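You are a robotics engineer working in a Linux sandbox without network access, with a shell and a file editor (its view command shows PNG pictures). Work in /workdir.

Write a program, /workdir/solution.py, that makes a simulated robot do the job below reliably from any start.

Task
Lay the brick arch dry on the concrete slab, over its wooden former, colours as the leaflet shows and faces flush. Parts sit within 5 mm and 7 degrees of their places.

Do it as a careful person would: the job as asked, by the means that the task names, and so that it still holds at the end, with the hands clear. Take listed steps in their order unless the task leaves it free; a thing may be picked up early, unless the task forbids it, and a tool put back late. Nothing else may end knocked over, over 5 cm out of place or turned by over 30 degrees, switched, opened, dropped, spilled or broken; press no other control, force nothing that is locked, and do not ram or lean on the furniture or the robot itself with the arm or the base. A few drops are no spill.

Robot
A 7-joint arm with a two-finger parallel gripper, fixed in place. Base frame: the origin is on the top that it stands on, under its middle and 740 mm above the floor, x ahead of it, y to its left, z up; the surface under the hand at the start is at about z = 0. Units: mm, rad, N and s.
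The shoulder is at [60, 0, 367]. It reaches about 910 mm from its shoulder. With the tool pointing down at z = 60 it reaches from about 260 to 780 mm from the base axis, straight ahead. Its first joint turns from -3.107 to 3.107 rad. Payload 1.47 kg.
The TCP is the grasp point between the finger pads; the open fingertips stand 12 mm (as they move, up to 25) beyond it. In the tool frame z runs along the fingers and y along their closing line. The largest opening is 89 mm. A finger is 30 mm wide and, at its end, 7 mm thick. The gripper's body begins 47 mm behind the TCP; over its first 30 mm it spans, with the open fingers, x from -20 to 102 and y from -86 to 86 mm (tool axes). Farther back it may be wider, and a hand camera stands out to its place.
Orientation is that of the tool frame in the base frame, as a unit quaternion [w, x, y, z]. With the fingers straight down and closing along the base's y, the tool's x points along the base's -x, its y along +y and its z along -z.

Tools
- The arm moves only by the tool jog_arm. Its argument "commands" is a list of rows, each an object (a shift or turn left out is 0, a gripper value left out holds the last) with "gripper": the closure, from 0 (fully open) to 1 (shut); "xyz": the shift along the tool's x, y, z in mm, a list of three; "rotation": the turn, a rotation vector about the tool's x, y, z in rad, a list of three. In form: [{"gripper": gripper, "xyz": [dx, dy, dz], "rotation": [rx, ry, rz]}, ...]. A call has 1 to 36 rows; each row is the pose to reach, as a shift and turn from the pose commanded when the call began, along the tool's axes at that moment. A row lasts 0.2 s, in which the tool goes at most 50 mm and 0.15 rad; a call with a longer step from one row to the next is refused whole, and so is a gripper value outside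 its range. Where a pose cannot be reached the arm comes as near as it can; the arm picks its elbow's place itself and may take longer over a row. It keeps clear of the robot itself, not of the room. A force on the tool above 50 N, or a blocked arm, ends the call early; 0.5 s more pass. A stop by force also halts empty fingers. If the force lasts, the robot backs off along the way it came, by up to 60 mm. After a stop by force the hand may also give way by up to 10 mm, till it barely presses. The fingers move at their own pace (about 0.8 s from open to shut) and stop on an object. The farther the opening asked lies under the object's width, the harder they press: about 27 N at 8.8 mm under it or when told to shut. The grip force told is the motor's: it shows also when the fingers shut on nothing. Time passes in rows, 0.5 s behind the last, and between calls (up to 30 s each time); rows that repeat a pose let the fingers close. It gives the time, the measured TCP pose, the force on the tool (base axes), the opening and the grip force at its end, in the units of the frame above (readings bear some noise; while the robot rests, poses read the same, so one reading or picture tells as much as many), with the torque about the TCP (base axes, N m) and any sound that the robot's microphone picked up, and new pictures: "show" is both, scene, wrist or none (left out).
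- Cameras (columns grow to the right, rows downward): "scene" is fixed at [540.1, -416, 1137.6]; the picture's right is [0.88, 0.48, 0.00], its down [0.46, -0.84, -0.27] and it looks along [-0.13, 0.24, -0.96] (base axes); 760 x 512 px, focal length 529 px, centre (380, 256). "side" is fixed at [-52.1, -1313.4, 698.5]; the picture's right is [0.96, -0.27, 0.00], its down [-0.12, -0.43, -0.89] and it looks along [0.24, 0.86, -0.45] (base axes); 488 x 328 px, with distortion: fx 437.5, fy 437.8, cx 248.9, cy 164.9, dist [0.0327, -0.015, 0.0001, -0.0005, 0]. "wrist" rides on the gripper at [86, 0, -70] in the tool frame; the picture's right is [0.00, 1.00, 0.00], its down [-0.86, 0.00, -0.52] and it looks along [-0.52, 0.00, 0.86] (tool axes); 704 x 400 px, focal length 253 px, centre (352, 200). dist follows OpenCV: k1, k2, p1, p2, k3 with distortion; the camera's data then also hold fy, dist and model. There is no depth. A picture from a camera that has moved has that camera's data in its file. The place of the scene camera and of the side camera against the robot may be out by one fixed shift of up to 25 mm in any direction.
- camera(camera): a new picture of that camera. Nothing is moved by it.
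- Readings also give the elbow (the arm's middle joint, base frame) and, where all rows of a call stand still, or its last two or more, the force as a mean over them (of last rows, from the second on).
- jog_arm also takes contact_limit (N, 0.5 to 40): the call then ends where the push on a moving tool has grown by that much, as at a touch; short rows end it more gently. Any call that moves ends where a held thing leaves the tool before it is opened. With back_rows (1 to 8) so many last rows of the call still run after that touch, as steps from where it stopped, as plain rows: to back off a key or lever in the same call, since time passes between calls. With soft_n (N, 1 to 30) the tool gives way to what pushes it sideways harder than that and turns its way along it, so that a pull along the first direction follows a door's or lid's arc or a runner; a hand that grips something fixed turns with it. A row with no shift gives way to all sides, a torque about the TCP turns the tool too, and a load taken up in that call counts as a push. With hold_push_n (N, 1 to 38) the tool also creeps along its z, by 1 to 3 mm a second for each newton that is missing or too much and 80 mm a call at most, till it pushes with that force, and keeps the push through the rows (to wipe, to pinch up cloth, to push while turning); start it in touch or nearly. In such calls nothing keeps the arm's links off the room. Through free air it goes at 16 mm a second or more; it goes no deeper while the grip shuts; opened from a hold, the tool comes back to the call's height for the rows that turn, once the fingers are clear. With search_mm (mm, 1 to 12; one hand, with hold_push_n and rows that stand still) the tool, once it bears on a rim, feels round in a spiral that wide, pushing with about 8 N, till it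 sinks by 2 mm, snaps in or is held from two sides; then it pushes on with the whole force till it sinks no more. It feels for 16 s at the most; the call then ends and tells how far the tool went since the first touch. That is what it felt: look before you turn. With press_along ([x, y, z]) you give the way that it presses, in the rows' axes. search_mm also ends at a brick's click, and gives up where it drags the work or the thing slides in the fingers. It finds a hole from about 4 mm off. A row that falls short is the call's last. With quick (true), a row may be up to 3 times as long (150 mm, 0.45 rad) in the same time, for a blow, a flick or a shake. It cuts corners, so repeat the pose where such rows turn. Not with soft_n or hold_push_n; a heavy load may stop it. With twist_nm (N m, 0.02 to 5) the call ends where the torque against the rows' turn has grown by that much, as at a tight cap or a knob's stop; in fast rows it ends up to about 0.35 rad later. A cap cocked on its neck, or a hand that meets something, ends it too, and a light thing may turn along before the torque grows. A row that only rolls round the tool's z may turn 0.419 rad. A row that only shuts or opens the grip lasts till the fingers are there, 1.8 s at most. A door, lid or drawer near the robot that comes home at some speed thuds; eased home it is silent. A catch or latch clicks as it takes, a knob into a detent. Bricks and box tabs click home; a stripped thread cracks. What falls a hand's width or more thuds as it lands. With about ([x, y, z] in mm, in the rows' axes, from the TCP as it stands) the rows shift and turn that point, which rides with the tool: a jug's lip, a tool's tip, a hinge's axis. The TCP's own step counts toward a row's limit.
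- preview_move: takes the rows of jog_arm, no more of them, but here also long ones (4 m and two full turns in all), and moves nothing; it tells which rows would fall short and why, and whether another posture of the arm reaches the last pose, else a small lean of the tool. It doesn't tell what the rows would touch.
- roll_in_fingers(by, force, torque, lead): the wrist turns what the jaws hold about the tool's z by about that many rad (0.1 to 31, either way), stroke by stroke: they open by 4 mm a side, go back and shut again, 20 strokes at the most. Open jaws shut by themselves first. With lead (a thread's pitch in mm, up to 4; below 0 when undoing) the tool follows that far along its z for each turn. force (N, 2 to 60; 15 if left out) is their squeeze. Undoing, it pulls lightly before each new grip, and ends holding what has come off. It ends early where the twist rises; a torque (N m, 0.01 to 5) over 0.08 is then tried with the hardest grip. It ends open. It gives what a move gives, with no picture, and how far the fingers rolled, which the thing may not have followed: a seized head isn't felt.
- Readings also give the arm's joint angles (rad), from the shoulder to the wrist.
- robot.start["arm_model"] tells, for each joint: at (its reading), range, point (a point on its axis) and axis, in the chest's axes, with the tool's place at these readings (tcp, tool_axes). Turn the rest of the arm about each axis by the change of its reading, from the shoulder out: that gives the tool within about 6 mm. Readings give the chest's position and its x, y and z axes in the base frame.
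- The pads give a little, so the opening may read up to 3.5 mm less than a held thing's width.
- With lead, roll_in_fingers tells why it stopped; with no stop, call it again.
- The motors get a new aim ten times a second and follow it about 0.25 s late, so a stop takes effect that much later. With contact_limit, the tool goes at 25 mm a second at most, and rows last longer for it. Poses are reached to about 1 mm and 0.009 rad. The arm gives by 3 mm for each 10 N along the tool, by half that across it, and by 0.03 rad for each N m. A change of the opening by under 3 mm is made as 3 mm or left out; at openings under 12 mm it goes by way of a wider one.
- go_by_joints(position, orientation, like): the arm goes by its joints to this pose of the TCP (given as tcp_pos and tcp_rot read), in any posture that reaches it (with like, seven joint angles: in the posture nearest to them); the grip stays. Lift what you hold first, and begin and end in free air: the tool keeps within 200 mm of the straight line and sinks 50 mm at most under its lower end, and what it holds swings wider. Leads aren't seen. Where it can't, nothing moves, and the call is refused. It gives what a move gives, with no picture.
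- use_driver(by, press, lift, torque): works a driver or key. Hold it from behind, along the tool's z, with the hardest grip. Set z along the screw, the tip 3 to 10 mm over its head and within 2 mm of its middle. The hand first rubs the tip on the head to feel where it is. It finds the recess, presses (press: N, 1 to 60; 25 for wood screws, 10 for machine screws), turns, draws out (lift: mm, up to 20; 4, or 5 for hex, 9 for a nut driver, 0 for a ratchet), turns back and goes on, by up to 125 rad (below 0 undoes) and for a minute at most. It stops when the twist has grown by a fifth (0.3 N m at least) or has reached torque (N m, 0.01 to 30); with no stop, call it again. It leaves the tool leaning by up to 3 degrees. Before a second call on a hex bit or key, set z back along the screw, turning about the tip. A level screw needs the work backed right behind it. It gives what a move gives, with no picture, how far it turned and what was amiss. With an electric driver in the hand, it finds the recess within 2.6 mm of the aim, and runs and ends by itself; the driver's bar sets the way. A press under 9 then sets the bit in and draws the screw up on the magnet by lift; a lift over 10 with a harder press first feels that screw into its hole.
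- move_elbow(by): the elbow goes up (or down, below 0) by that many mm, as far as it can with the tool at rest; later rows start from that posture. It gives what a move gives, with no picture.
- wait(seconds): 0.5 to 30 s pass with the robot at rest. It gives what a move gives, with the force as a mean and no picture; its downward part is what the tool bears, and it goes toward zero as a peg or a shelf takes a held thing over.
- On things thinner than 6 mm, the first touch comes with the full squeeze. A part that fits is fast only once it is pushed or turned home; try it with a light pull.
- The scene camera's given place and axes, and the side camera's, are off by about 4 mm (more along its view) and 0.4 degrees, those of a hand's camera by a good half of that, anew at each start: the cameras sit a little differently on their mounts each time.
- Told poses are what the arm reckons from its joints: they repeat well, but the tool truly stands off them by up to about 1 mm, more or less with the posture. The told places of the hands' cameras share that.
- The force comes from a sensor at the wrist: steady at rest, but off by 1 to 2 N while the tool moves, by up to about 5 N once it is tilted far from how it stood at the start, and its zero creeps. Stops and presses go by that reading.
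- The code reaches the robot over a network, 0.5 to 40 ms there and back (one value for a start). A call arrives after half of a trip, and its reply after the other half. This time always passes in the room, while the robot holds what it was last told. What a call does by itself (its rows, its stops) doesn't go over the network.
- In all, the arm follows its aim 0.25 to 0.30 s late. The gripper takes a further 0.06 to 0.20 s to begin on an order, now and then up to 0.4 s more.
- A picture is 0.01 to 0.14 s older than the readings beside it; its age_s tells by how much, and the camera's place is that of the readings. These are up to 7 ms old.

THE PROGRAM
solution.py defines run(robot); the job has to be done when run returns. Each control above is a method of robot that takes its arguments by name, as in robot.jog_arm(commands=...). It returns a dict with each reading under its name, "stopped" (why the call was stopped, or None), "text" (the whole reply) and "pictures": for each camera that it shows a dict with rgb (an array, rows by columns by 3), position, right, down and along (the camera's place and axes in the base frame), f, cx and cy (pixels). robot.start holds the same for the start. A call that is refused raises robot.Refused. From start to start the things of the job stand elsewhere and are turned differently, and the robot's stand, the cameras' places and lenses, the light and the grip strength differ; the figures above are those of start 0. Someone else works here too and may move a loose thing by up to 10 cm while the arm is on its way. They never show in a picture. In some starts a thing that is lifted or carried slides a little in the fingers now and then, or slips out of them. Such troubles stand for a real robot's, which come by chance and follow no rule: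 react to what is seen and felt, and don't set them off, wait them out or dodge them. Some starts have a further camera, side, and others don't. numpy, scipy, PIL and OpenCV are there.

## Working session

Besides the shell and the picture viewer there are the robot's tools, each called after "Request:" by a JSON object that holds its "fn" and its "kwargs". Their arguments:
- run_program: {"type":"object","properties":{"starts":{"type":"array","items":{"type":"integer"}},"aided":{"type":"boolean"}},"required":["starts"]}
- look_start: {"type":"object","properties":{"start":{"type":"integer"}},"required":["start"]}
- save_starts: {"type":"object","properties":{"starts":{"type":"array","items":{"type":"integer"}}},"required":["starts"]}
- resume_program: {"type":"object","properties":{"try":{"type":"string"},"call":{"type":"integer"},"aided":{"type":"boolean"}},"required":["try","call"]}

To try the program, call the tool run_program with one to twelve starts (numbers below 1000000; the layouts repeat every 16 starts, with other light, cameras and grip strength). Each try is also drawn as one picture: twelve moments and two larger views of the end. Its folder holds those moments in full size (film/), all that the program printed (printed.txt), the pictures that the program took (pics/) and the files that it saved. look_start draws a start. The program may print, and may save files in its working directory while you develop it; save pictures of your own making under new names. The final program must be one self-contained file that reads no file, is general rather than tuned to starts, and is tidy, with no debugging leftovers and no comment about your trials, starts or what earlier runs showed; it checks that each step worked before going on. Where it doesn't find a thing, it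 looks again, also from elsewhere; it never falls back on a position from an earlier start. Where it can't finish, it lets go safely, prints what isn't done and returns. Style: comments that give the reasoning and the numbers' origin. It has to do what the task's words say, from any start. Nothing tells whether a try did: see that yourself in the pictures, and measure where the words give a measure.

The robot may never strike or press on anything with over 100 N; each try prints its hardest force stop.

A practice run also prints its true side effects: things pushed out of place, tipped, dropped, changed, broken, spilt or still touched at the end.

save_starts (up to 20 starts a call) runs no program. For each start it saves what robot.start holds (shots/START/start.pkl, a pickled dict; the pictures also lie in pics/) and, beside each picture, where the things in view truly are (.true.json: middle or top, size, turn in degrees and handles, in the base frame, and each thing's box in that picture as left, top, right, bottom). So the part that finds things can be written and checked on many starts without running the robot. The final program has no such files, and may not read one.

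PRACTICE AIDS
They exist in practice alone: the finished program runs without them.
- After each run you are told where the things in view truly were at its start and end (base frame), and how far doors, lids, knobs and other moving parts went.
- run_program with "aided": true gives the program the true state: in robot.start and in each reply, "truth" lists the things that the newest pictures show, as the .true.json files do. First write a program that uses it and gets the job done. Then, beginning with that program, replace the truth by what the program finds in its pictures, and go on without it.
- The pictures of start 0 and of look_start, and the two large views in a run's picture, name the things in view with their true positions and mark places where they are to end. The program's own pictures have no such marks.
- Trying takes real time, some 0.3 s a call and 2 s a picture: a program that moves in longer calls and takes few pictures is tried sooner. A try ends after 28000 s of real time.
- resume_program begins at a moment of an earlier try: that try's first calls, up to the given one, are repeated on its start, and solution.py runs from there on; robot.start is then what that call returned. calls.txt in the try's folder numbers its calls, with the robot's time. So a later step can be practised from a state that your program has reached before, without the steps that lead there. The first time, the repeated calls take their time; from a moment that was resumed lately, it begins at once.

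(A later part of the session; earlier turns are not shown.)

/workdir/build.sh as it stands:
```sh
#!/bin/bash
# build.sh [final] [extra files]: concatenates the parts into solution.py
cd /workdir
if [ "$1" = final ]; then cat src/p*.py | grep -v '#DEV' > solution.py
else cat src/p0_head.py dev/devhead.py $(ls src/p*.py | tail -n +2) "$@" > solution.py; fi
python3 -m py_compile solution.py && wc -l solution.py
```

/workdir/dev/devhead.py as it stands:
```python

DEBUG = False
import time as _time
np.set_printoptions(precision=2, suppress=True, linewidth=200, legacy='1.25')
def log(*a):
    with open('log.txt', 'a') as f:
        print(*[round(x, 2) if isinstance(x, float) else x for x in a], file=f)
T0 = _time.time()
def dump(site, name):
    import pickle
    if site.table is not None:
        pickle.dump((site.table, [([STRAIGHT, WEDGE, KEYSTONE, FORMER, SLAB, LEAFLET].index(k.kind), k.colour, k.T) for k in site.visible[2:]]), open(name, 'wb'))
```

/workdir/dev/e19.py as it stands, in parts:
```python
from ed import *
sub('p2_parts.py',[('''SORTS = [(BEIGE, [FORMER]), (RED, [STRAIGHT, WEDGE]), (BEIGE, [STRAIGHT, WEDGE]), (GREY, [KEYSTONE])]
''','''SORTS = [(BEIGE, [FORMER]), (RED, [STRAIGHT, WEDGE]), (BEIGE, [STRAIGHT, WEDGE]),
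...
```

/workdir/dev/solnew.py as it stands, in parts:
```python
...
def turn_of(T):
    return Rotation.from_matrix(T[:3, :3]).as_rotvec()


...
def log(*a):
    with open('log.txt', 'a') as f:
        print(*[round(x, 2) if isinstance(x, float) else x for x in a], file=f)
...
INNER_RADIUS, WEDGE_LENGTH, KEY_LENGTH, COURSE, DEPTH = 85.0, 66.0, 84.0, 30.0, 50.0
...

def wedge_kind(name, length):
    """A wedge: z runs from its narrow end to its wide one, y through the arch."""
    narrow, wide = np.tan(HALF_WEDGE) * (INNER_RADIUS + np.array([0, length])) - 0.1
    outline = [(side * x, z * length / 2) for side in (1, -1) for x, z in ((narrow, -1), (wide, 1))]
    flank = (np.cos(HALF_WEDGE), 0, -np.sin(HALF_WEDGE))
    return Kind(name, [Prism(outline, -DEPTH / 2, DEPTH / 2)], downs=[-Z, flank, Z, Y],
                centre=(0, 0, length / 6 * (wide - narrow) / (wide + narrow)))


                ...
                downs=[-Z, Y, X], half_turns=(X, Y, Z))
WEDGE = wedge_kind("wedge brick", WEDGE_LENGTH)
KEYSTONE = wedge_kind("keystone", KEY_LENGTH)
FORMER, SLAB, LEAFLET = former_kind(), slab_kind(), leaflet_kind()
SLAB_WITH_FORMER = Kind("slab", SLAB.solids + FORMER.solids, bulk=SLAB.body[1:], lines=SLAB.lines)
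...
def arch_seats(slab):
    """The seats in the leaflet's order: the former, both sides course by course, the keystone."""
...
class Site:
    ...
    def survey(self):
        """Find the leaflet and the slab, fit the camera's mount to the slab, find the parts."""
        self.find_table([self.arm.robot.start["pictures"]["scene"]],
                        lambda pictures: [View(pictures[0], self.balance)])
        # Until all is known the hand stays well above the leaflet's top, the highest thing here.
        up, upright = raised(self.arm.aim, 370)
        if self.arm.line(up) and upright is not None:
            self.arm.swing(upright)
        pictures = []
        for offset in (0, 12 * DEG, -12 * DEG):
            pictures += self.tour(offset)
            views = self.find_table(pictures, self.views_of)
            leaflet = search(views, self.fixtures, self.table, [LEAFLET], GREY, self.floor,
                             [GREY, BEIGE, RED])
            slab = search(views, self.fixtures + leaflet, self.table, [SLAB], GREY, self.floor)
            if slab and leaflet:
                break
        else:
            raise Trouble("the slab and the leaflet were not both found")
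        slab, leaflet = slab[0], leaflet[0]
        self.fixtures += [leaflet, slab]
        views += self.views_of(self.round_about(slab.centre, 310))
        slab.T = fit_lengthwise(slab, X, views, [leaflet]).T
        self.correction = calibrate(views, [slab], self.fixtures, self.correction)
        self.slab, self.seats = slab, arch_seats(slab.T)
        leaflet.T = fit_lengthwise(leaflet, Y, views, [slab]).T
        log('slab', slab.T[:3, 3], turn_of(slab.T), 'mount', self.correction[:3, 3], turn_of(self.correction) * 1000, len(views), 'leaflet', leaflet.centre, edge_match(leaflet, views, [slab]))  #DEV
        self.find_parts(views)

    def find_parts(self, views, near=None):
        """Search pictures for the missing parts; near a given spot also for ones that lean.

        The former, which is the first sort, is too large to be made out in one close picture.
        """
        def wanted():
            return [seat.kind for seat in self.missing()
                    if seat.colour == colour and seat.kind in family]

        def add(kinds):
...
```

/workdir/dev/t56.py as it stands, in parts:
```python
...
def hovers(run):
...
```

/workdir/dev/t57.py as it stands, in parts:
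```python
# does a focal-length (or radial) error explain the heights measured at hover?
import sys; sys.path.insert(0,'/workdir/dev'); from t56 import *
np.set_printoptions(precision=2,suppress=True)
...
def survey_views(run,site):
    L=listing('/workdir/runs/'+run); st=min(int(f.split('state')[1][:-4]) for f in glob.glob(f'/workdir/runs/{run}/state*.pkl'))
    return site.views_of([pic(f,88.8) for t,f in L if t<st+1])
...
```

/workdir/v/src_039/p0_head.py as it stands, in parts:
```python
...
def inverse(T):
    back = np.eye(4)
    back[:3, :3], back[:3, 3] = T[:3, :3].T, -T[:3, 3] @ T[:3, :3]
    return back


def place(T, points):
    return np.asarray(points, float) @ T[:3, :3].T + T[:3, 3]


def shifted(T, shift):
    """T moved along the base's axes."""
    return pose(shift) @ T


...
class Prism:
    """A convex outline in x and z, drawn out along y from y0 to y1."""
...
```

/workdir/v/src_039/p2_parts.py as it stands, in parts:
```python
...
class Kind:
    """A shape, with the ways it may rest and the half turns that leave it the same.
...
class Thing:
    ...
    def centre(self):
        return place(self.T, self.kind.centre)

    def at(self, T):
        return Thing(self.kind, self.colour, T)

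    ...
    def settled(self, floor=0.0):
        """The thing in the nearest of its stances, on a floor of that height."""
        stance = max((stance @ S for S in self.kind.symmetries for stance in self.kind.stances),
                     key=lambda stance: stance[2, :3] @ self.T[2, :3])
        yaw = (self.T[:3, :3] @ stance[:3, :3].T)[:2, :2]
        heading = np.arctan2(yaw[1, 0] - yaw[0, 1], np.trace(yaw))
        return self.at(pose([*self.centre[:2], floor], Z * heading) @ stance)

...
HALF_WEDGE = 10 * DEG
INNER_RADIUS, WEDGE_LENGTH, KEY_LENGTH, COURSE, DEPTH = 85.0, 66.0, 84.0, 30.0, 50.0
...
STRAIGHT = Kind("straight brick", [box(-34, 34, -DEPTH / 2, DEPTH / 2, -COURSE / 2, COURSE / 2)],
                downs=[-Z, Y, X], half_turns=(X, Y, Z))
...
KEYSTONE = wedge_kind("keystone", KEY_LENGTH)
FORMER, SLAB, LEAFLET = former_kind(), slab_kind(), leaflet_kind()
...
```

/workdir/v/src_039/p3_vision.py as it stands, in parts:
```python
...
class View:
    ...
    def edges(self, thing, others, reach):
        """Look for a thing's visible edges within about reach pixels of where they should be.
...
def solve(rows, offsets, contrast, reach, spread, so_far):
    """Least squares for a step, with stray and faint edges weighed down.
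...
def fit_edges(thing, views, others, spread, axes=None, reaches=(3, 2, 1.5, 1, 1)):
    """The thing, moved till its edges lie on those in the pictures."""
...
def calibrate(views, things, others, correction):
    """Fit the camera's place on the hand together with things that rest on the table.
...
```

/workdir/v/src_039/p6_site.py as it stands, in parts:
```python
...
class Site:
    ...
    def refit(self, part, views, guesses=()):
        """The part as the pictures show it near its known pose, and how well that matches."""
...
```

```bash
cd /workdir; cat > dev/t58.py <<'E'
# sizes of the parts from the hover pictures, with the mount calibrated on slab + parts
import sys,time; sys.path.insert(0,'/workdir/dev'); from t57 import *
def variant(kind,dw,dd,dl):
    s=kind.solids[0]; c=s.corners; out=np.unique(c[:,[0,2]].round(6),axis=0)
    o=out+np.sign(out)*[dw/2,0]; o[:,1]+=dl*(o[:,1]>0); o=o[np.argsort(np.arctan2(o[:,1],o[:,0]))]
    return Kind(kind.name,[Prism(o,-25-dd/2,25+dd/2)],centre=kind.centre)
for run in sys.argv[2:]:
    H=[(part,view,[o for o in site.visible if o is not part]) for site,part,view,ev in hovers(run) if site.settled(part)]
    site=next(hovers(run))[0]; views=survey_views(run,site); slab=site.slab.at(site.slab.T); parts=[p.at(p.settled().T) for p in site.parts if site.settled(p)]
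    t0=time.time(); mount=calibrate(views,[slab]+parts,[t for t in site.fixtures if t is not site.slab],site.correction); out={}; t0=time.time()-t0
    for part,view,others in H:
        if part.kind is FORMER or part.kind is not STRAIGHT and part.T[2,2]<.9: continue
        view.camera=view.told@mount
        f=fit_edges(part.settled(),[view],others,np.array([20,20,5,.003,.003,.5]),reaches=(6,5,3,2,1.5,1,1))
        sight=f.centre-view.eye; f=f.at(shifted(f.T,sight*(part.settled().centre[2]-f.centre[2])/sight[2]))
        p,sl,off,con,outer=view.edges(f,others,2); loc=place(inverse(f.T),p); d=sl@f.T[:3,:3]
        rows=np.c_[d[:,:2],np.cross(loc,d)[:,2],d[:,0]*np.sign(loc[:,0])/2,d[:,1]*np.sign(loc[:,1])/2]
        x=solve(rows,off,con,2,np.array([5,5,.1,3,3.]),np.zeros(5)); out.setdefault(part.kind.name[:5],[]).append(x[3:])
    print(run,'slab',slab.T[2,3].round(2),'t',round(t0,1),{k:np.median(v,0).round(2).tolist() for k,v in sorted(out.items())},flush=True)
E
python3 dev/t58.py solnew $(cd runs; ls -d 038_*)
```

```text
038_start1515 slab 21.14 t 3.2 {'keyst': [-0.71, -0.2], 'strai': [-0.45, -0.16], 'wedge': [-0.41, -0.22]}
038_start1516 slab 21.22 t 3.2 {'keyst': [-1.2, -0.41], 'strai': [-0.06, -0.16], 'wedge': [-0.57, -0.09]}
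038_start1517 slab 21.75 t 3.0 {'keyst': [-1.32, -0.6], 'strai': [-0.01, 0.13], 'wedge': [-0.34, 0.05]}
038_start1518 slab 21.58 t 3.2 {'keyst': [-2.43, -0.15], 'strai': [-0.14, -0.12], 'wedge': [-0.17, -0.03]}
038_start1519 slab 21.6 t 4.1 {'keyst': [-0.96, -0.06], 'strai': [-0.21, 0.03], 'wedge': [-0.27, -0.1]}
038_start1523 slab 21.54 t 3.0 {'keyst': [-1.94, -0.7], 'strai': [-0.01, -0.02], 'wedge': [-0.41, -0.03]}
038_start1524 slab 21.71 t 2.8 {'keyst': [-0.9, -0.27], 'strai': [-0.16, -0.08], 'wedge': [-0.16, 0.03]}
038_start1527 slab 21.48 t 3.5 {'keyst': [-0.98, -0.32], 'strai': [-0.19, 0.02], 'wedge': [-0.29, -0.01]}
038_start1528 slab 21.5 t 3.5 {'keyst': [-1.36, -0.36], 'strai': [-0.2, -0.01], 'wedge': [-0.35, -0.09]}
038_start1531 slab 21.6 t 3.0 {'keyst': [-1.52, -0.89], 'strai': [-0.2, 0.09], 'wedge': [-0.24, -0.18]}
038_start1533 slab 21.27 t 3.5 {'keyst': [-1.47, -0.59], 'strai': [-0.28, 0.11], 'wedge': [-0.35, -0.2]}
038_start1535 slab 21.7 t 3.5 {'keyst': [-1.26, -0.0], 'strai': [-0.19, 0.05], 'wedge': [-0.37, -0.19]}
```

```bash
cd /workdir && cat dev/e35.py | head -20; cat > dev/t59.py <<'E'
# hover matches, before and after calibrating on slab + parts; also with a slimmer keystone
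import sys,time; sys.path.insert(0,'/workdir/dev'); from t57 import *
def key(trim):
    narrow, wide = np.tan(HALF_WEDGE) * (INNER_RADIUS + np.array([0, 84])) - 0.1; wide-=trim
    return Kind('keystone',[Prism([(side * x, z * 42) for side in (1, -1) for x, z in ((narrow, -1), (wide, 1))],-25,25)],centre=KEYSTONE.centre,downs=[-Z])
for run in sys.argv[2:]:
    H=[(part,view,site.parts) for site,part,view,ev in hovers(run) if site.settled(part)]
    site=next(hovers(run))[0]; views=survey_views(run,site); slab=site.slab.at(site.slab.T); parts=[p.at(p.settled().T) for p in site.parts if site.settled(p)]
    mount=calibrate(views,[slab]+parts,[t for t in site.fixtures if t is not site.slab],site.correction); out=[];keys=[]
    for part,view,site.parts in H:
        a=site.refit(part,[view])[1]; view.camera=view.told@mount; b=site.refit(part,[view])[1]
        if part.kind is KEYSTONE and part.T[2,2]>.9:
            part.kind=key(.5); keys.append((a,b,site.refit(part,[view])[1])); part.kind=KEYSTONE
        else: out.append((a,b))
    print(run,'bricks min',np.min(out,0),'mean',np.mean(out,0),'keys',np.round(keys,2).tolist(),flush=True)
E
(python3 dev/t59.py solnew $(cd runs; ls -d 038_*) > v/o1.txt &  python3 dev/t59.py solnew $(cd runs; ls -d 037_*) > v/o2.txt; wait); cat v/o1.txt v/o2.txt
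```

```text
import sys; sys.path.insert(0,'/workdir/dev'); import ed
def sub(f,a,b): ed.sub(f+'.py',[(a,b)])
sub('p6_site','''    def has_slid(self, view):
''','''    def merit_held(self, held, view):
        """How well a picture bears out this pose in the fingers."""
        return merit(held.at(view.tool @ held.T), [view], self.parts)

    def has_slid(self, view):
''')
sub('p6_site','''        before = merit(self.held.at(view.tool @ self.held.T), [view], self.parts)
''','''        before = self.merit_held(self.held, view)
''')
sub('p7_work','''        in_arch = site.on_slab(seat)
        for _ in range(5):
''','''        in_arch = site.on_slab(seat)
        earlier = None      # how the part sat in the fingers on its last way down
        for _ in range(5):
''')
sub('p7_work','''            view = site.look()
            known = site.measure_held(view)
038_start1515 bricks min [0.71 0.92] mean [0.91 0.96] keys [[0.74, 0.94, 0.95]]
038_start1516 bricks min [0.77 0.75] mean [0.91 0.92] keys [[0.85, 0.87, 0.91], [0.76, 0.84, 0.93]]
038_start1517 bricks min [0.81 0.79] mean [0.95 0.95] keys [[0.95, 0.95, 0.96]]
038_start1518 bricks min [0.78 0.77] mean [0.95 0.95] keys [[0.89, 0.94, 0.9]]
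038_start1519 bricks min [0.94 0.93] mean [0.96 0.96] keys [[0.93, 0.96, 0.96]]
038_start1523 bricks min [0.9  0.91] mean [0.96 0.96] keys [[0.82, 0.83, 0.97], [0.78, 0.78, 0.92]]
038_start1524 bricks min [0.94 0.94] mean [0.96 0.96] keys [[0.89, 0.87, 0.96], [0.97, 0.97, 0.97]]
038_start1527 bricks min [0.82 0.84] mean [0.95 0.95] keys [[0.96, 0.96, 0.96], [0.96, 0.96, 0.97], [0.95, 0.95, 0.95]]
038_start1528 bricks min [0.93 0.93] mean [0.96 0.96] keys [[0.88, 0.79, 0.95]]
038_start1531 bricks min [0.92 0.91] mean [0.95 0.95] keys [[0.89, 0.83, 0.85]]
038_start1533 bricks min [0.7  0.93] mean [0.92 0.96] keys [[0.68, 0.94, 0.94], [0.64, 0.76, 0.91]]
038_start1535 bricks min [0.95 0.95] mean [0.96 0.96] keys [[0.86, 0.86, 0.96]]
037_start1450 bricks min [0.93 0.94] mean [0.96 0.96] keys [[0.9, 0.78, 0.96]]
037_start1504 bricks min [0.9  0.93] mean [0.95 0.96] keys [[0.82, 0.97, 0.97]]
037_start1505 bricks min [0.93 0.93] mean [0.96 0.96] keys [[0.79, 0.8, 0.96]]
037_start1506 bricks min [0.87 0.89] mean [0.95 0.95] keys [[0.88, 0.93, 0.92]]
037_start1507 bricks min [0.81 0.81] mean [0.93 0.94] keys [[0.97, 0.97, 0.97]]
037_start1508 bricks min [0.75 0.76] mean [0.95 0.95] keys [[0.76, 0.84, 0.96], [0.87, 0.88, 0.95]]
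037_start1509 bricks min [0.76 0.77] mean [0.93 0.94] keys [[0.84, 0.87, 0.94]]
037_start1510 bricks min [0.78 0.78] mean [0.94 0.95] keys [[0.79, 0.79, 0.93]]
037_start1511 bricks min [0.95 0.95] mean [0.96 0.96] keys [[0.96, 0.96, 0.96], [0.95, 0.97, 0.97], [0.79, 0.83, 0.95]]
037_start1512 bricks min [0.85 0.89] mean [0.94 0.95] keys [[0.96, 0.8, 0.96]]
037_start1513 bricks min [0.85 0.85] mean [0.95 0.95] keys [[0.8, 0.85, 0.96]]
037_start1514 bricks min [0.92 0.93] mean [0.96 0.96] keys [[0.8, 0.8, 0.97]]
```

```bash
cd /workdir && cat > dev/e36.py <<'E'
import sys; sys.path.insert(0,'/workdir/dev'); import ed
def sub(f,a,b): ed.sub(f+'.py',[(a,b)])
sub('p2_parts','''def wedge_kind(name, length):
    """A wedge: z runs from its narrow end to its wide one, y through the arch."""
    narrow, wide = np.tan(HALF_WEDGE) * (INNER_RADIUS + np.array([0, length])) - 0.1
''','''def wedge_kind(name, length, slimmer):
    """A wedge: z runs from its narrow end to its wide one, y through the arch.

    slimmer is how far, in pictures, each flank falls short of the ideal shape at the wide end.
    """
    narrow, wide = np.tan(HALF_WEDGE) * (INNER_RADIUS + np.array([0, length])) - (0.1, slimmer)
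''')
sub('p2_parts','''WEDGE = wedge_kind("wedge brick", WEDGE_LENGTH)
KEYSTONE = wedge_kind("keystone", KEY_LENGTH)
''','''WEDGE = wedge_kind("wedge brick", WEDGE_LENGTH, 0.1)
KEYSTONE = wedge_kind("keystone", KEY_LENGTH, 0.6)
''')
sub('p6_site','''        """Find the leaflet and the slab, fit the camera's mount to the slab, find the parts."""
''','''        """Find the leaflet, the slab and the parts, and fit the camera's mount to them."""
''')
sub('p6_site','''        self.find_parts(views)

    def find_parts(''','''        self.find_parts(views)
        # From the slab alone, a camera that sits 3 mm high can hardly be told from a slab that
        # lies 3 mm low. The parts that rest on the table, at z = 0, settle which it is.
        flat = [part for part in self.parts if self.settled(part)]
        for part in flat:
            part.T = part.settled().T
        self.correction = calibrate(views, [slab, *flat], self.visible, self.correction)
        self.seats = arch_seats(slab.T)
        log('slab2', slab.T[:3, 3], turn_of(slab.T), 'mount', self.correction[:3, 3], turn_of(self.correction) * 1000, [round(p.centre[2] - p.settled().centre[2], 1) for p in flat])  #DEV

    def find_parts(''')
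E
python3 dev/e36.py && ./build.sh && cp solution.py dev/solnew.py && cp v/final_039.py solution.py; cat runs/039_start1601/printed.txt; tail -3 runs/039_start1601/calls.txt
```

```text
2351 solution.py
The beige wedge brick has slipped out of the fingers.
The grey keystone has slipped out of the fingers.
The red wedge brick is no longer where it was on the slab.
The grey keystone is taken off the slab.
The beige wedge brick is taken off the slab.
The beige wedge brick has slipped out of the fingers.
The beige wedge brick has slipped out of the fingers.
Stopped: a red wedge brick is nowhere to be seen.
Not laid: red wedge brick, grey keystone
828 1083.6 s go_by_joints
829 1085.3 s jog_arm
830 1085.3 s camera
```

View /workdir/runs/039_start1601/film.png

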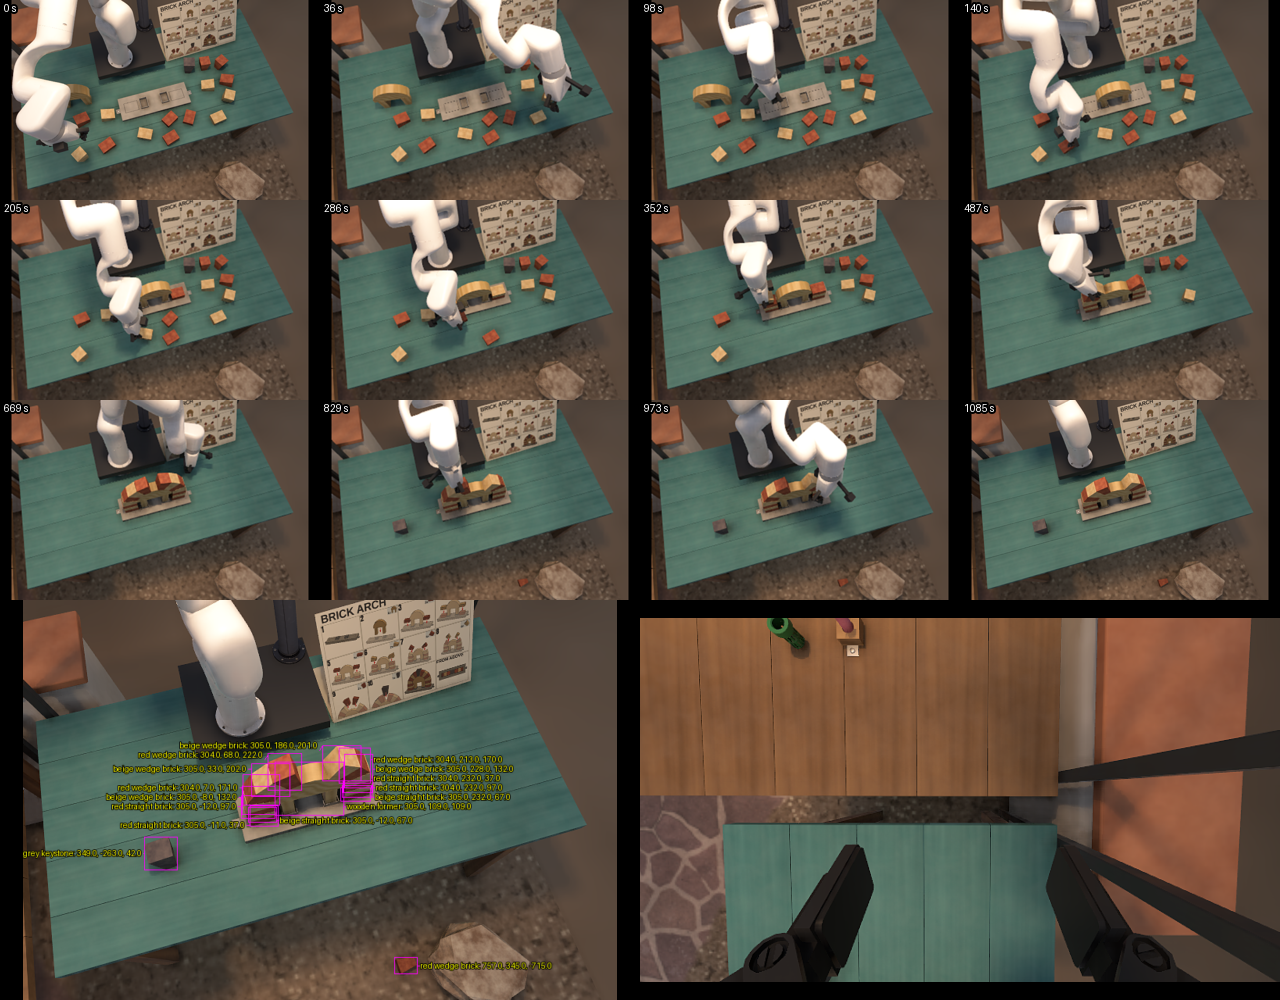

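```bash
cd /workdir && ./build.sh && awk 'length>100 && !/#DEV/' solution.py | head
```

```text
2351 solution.py
        pickle.dump((site.table, [([STRAIGHT, WEDGE, KEYSTONE, FORMER, SLAB, LEAFLET].index(k.kind), k.colour, k.T) for k in site.visible[2:]]), open(name, 'wb'))
```

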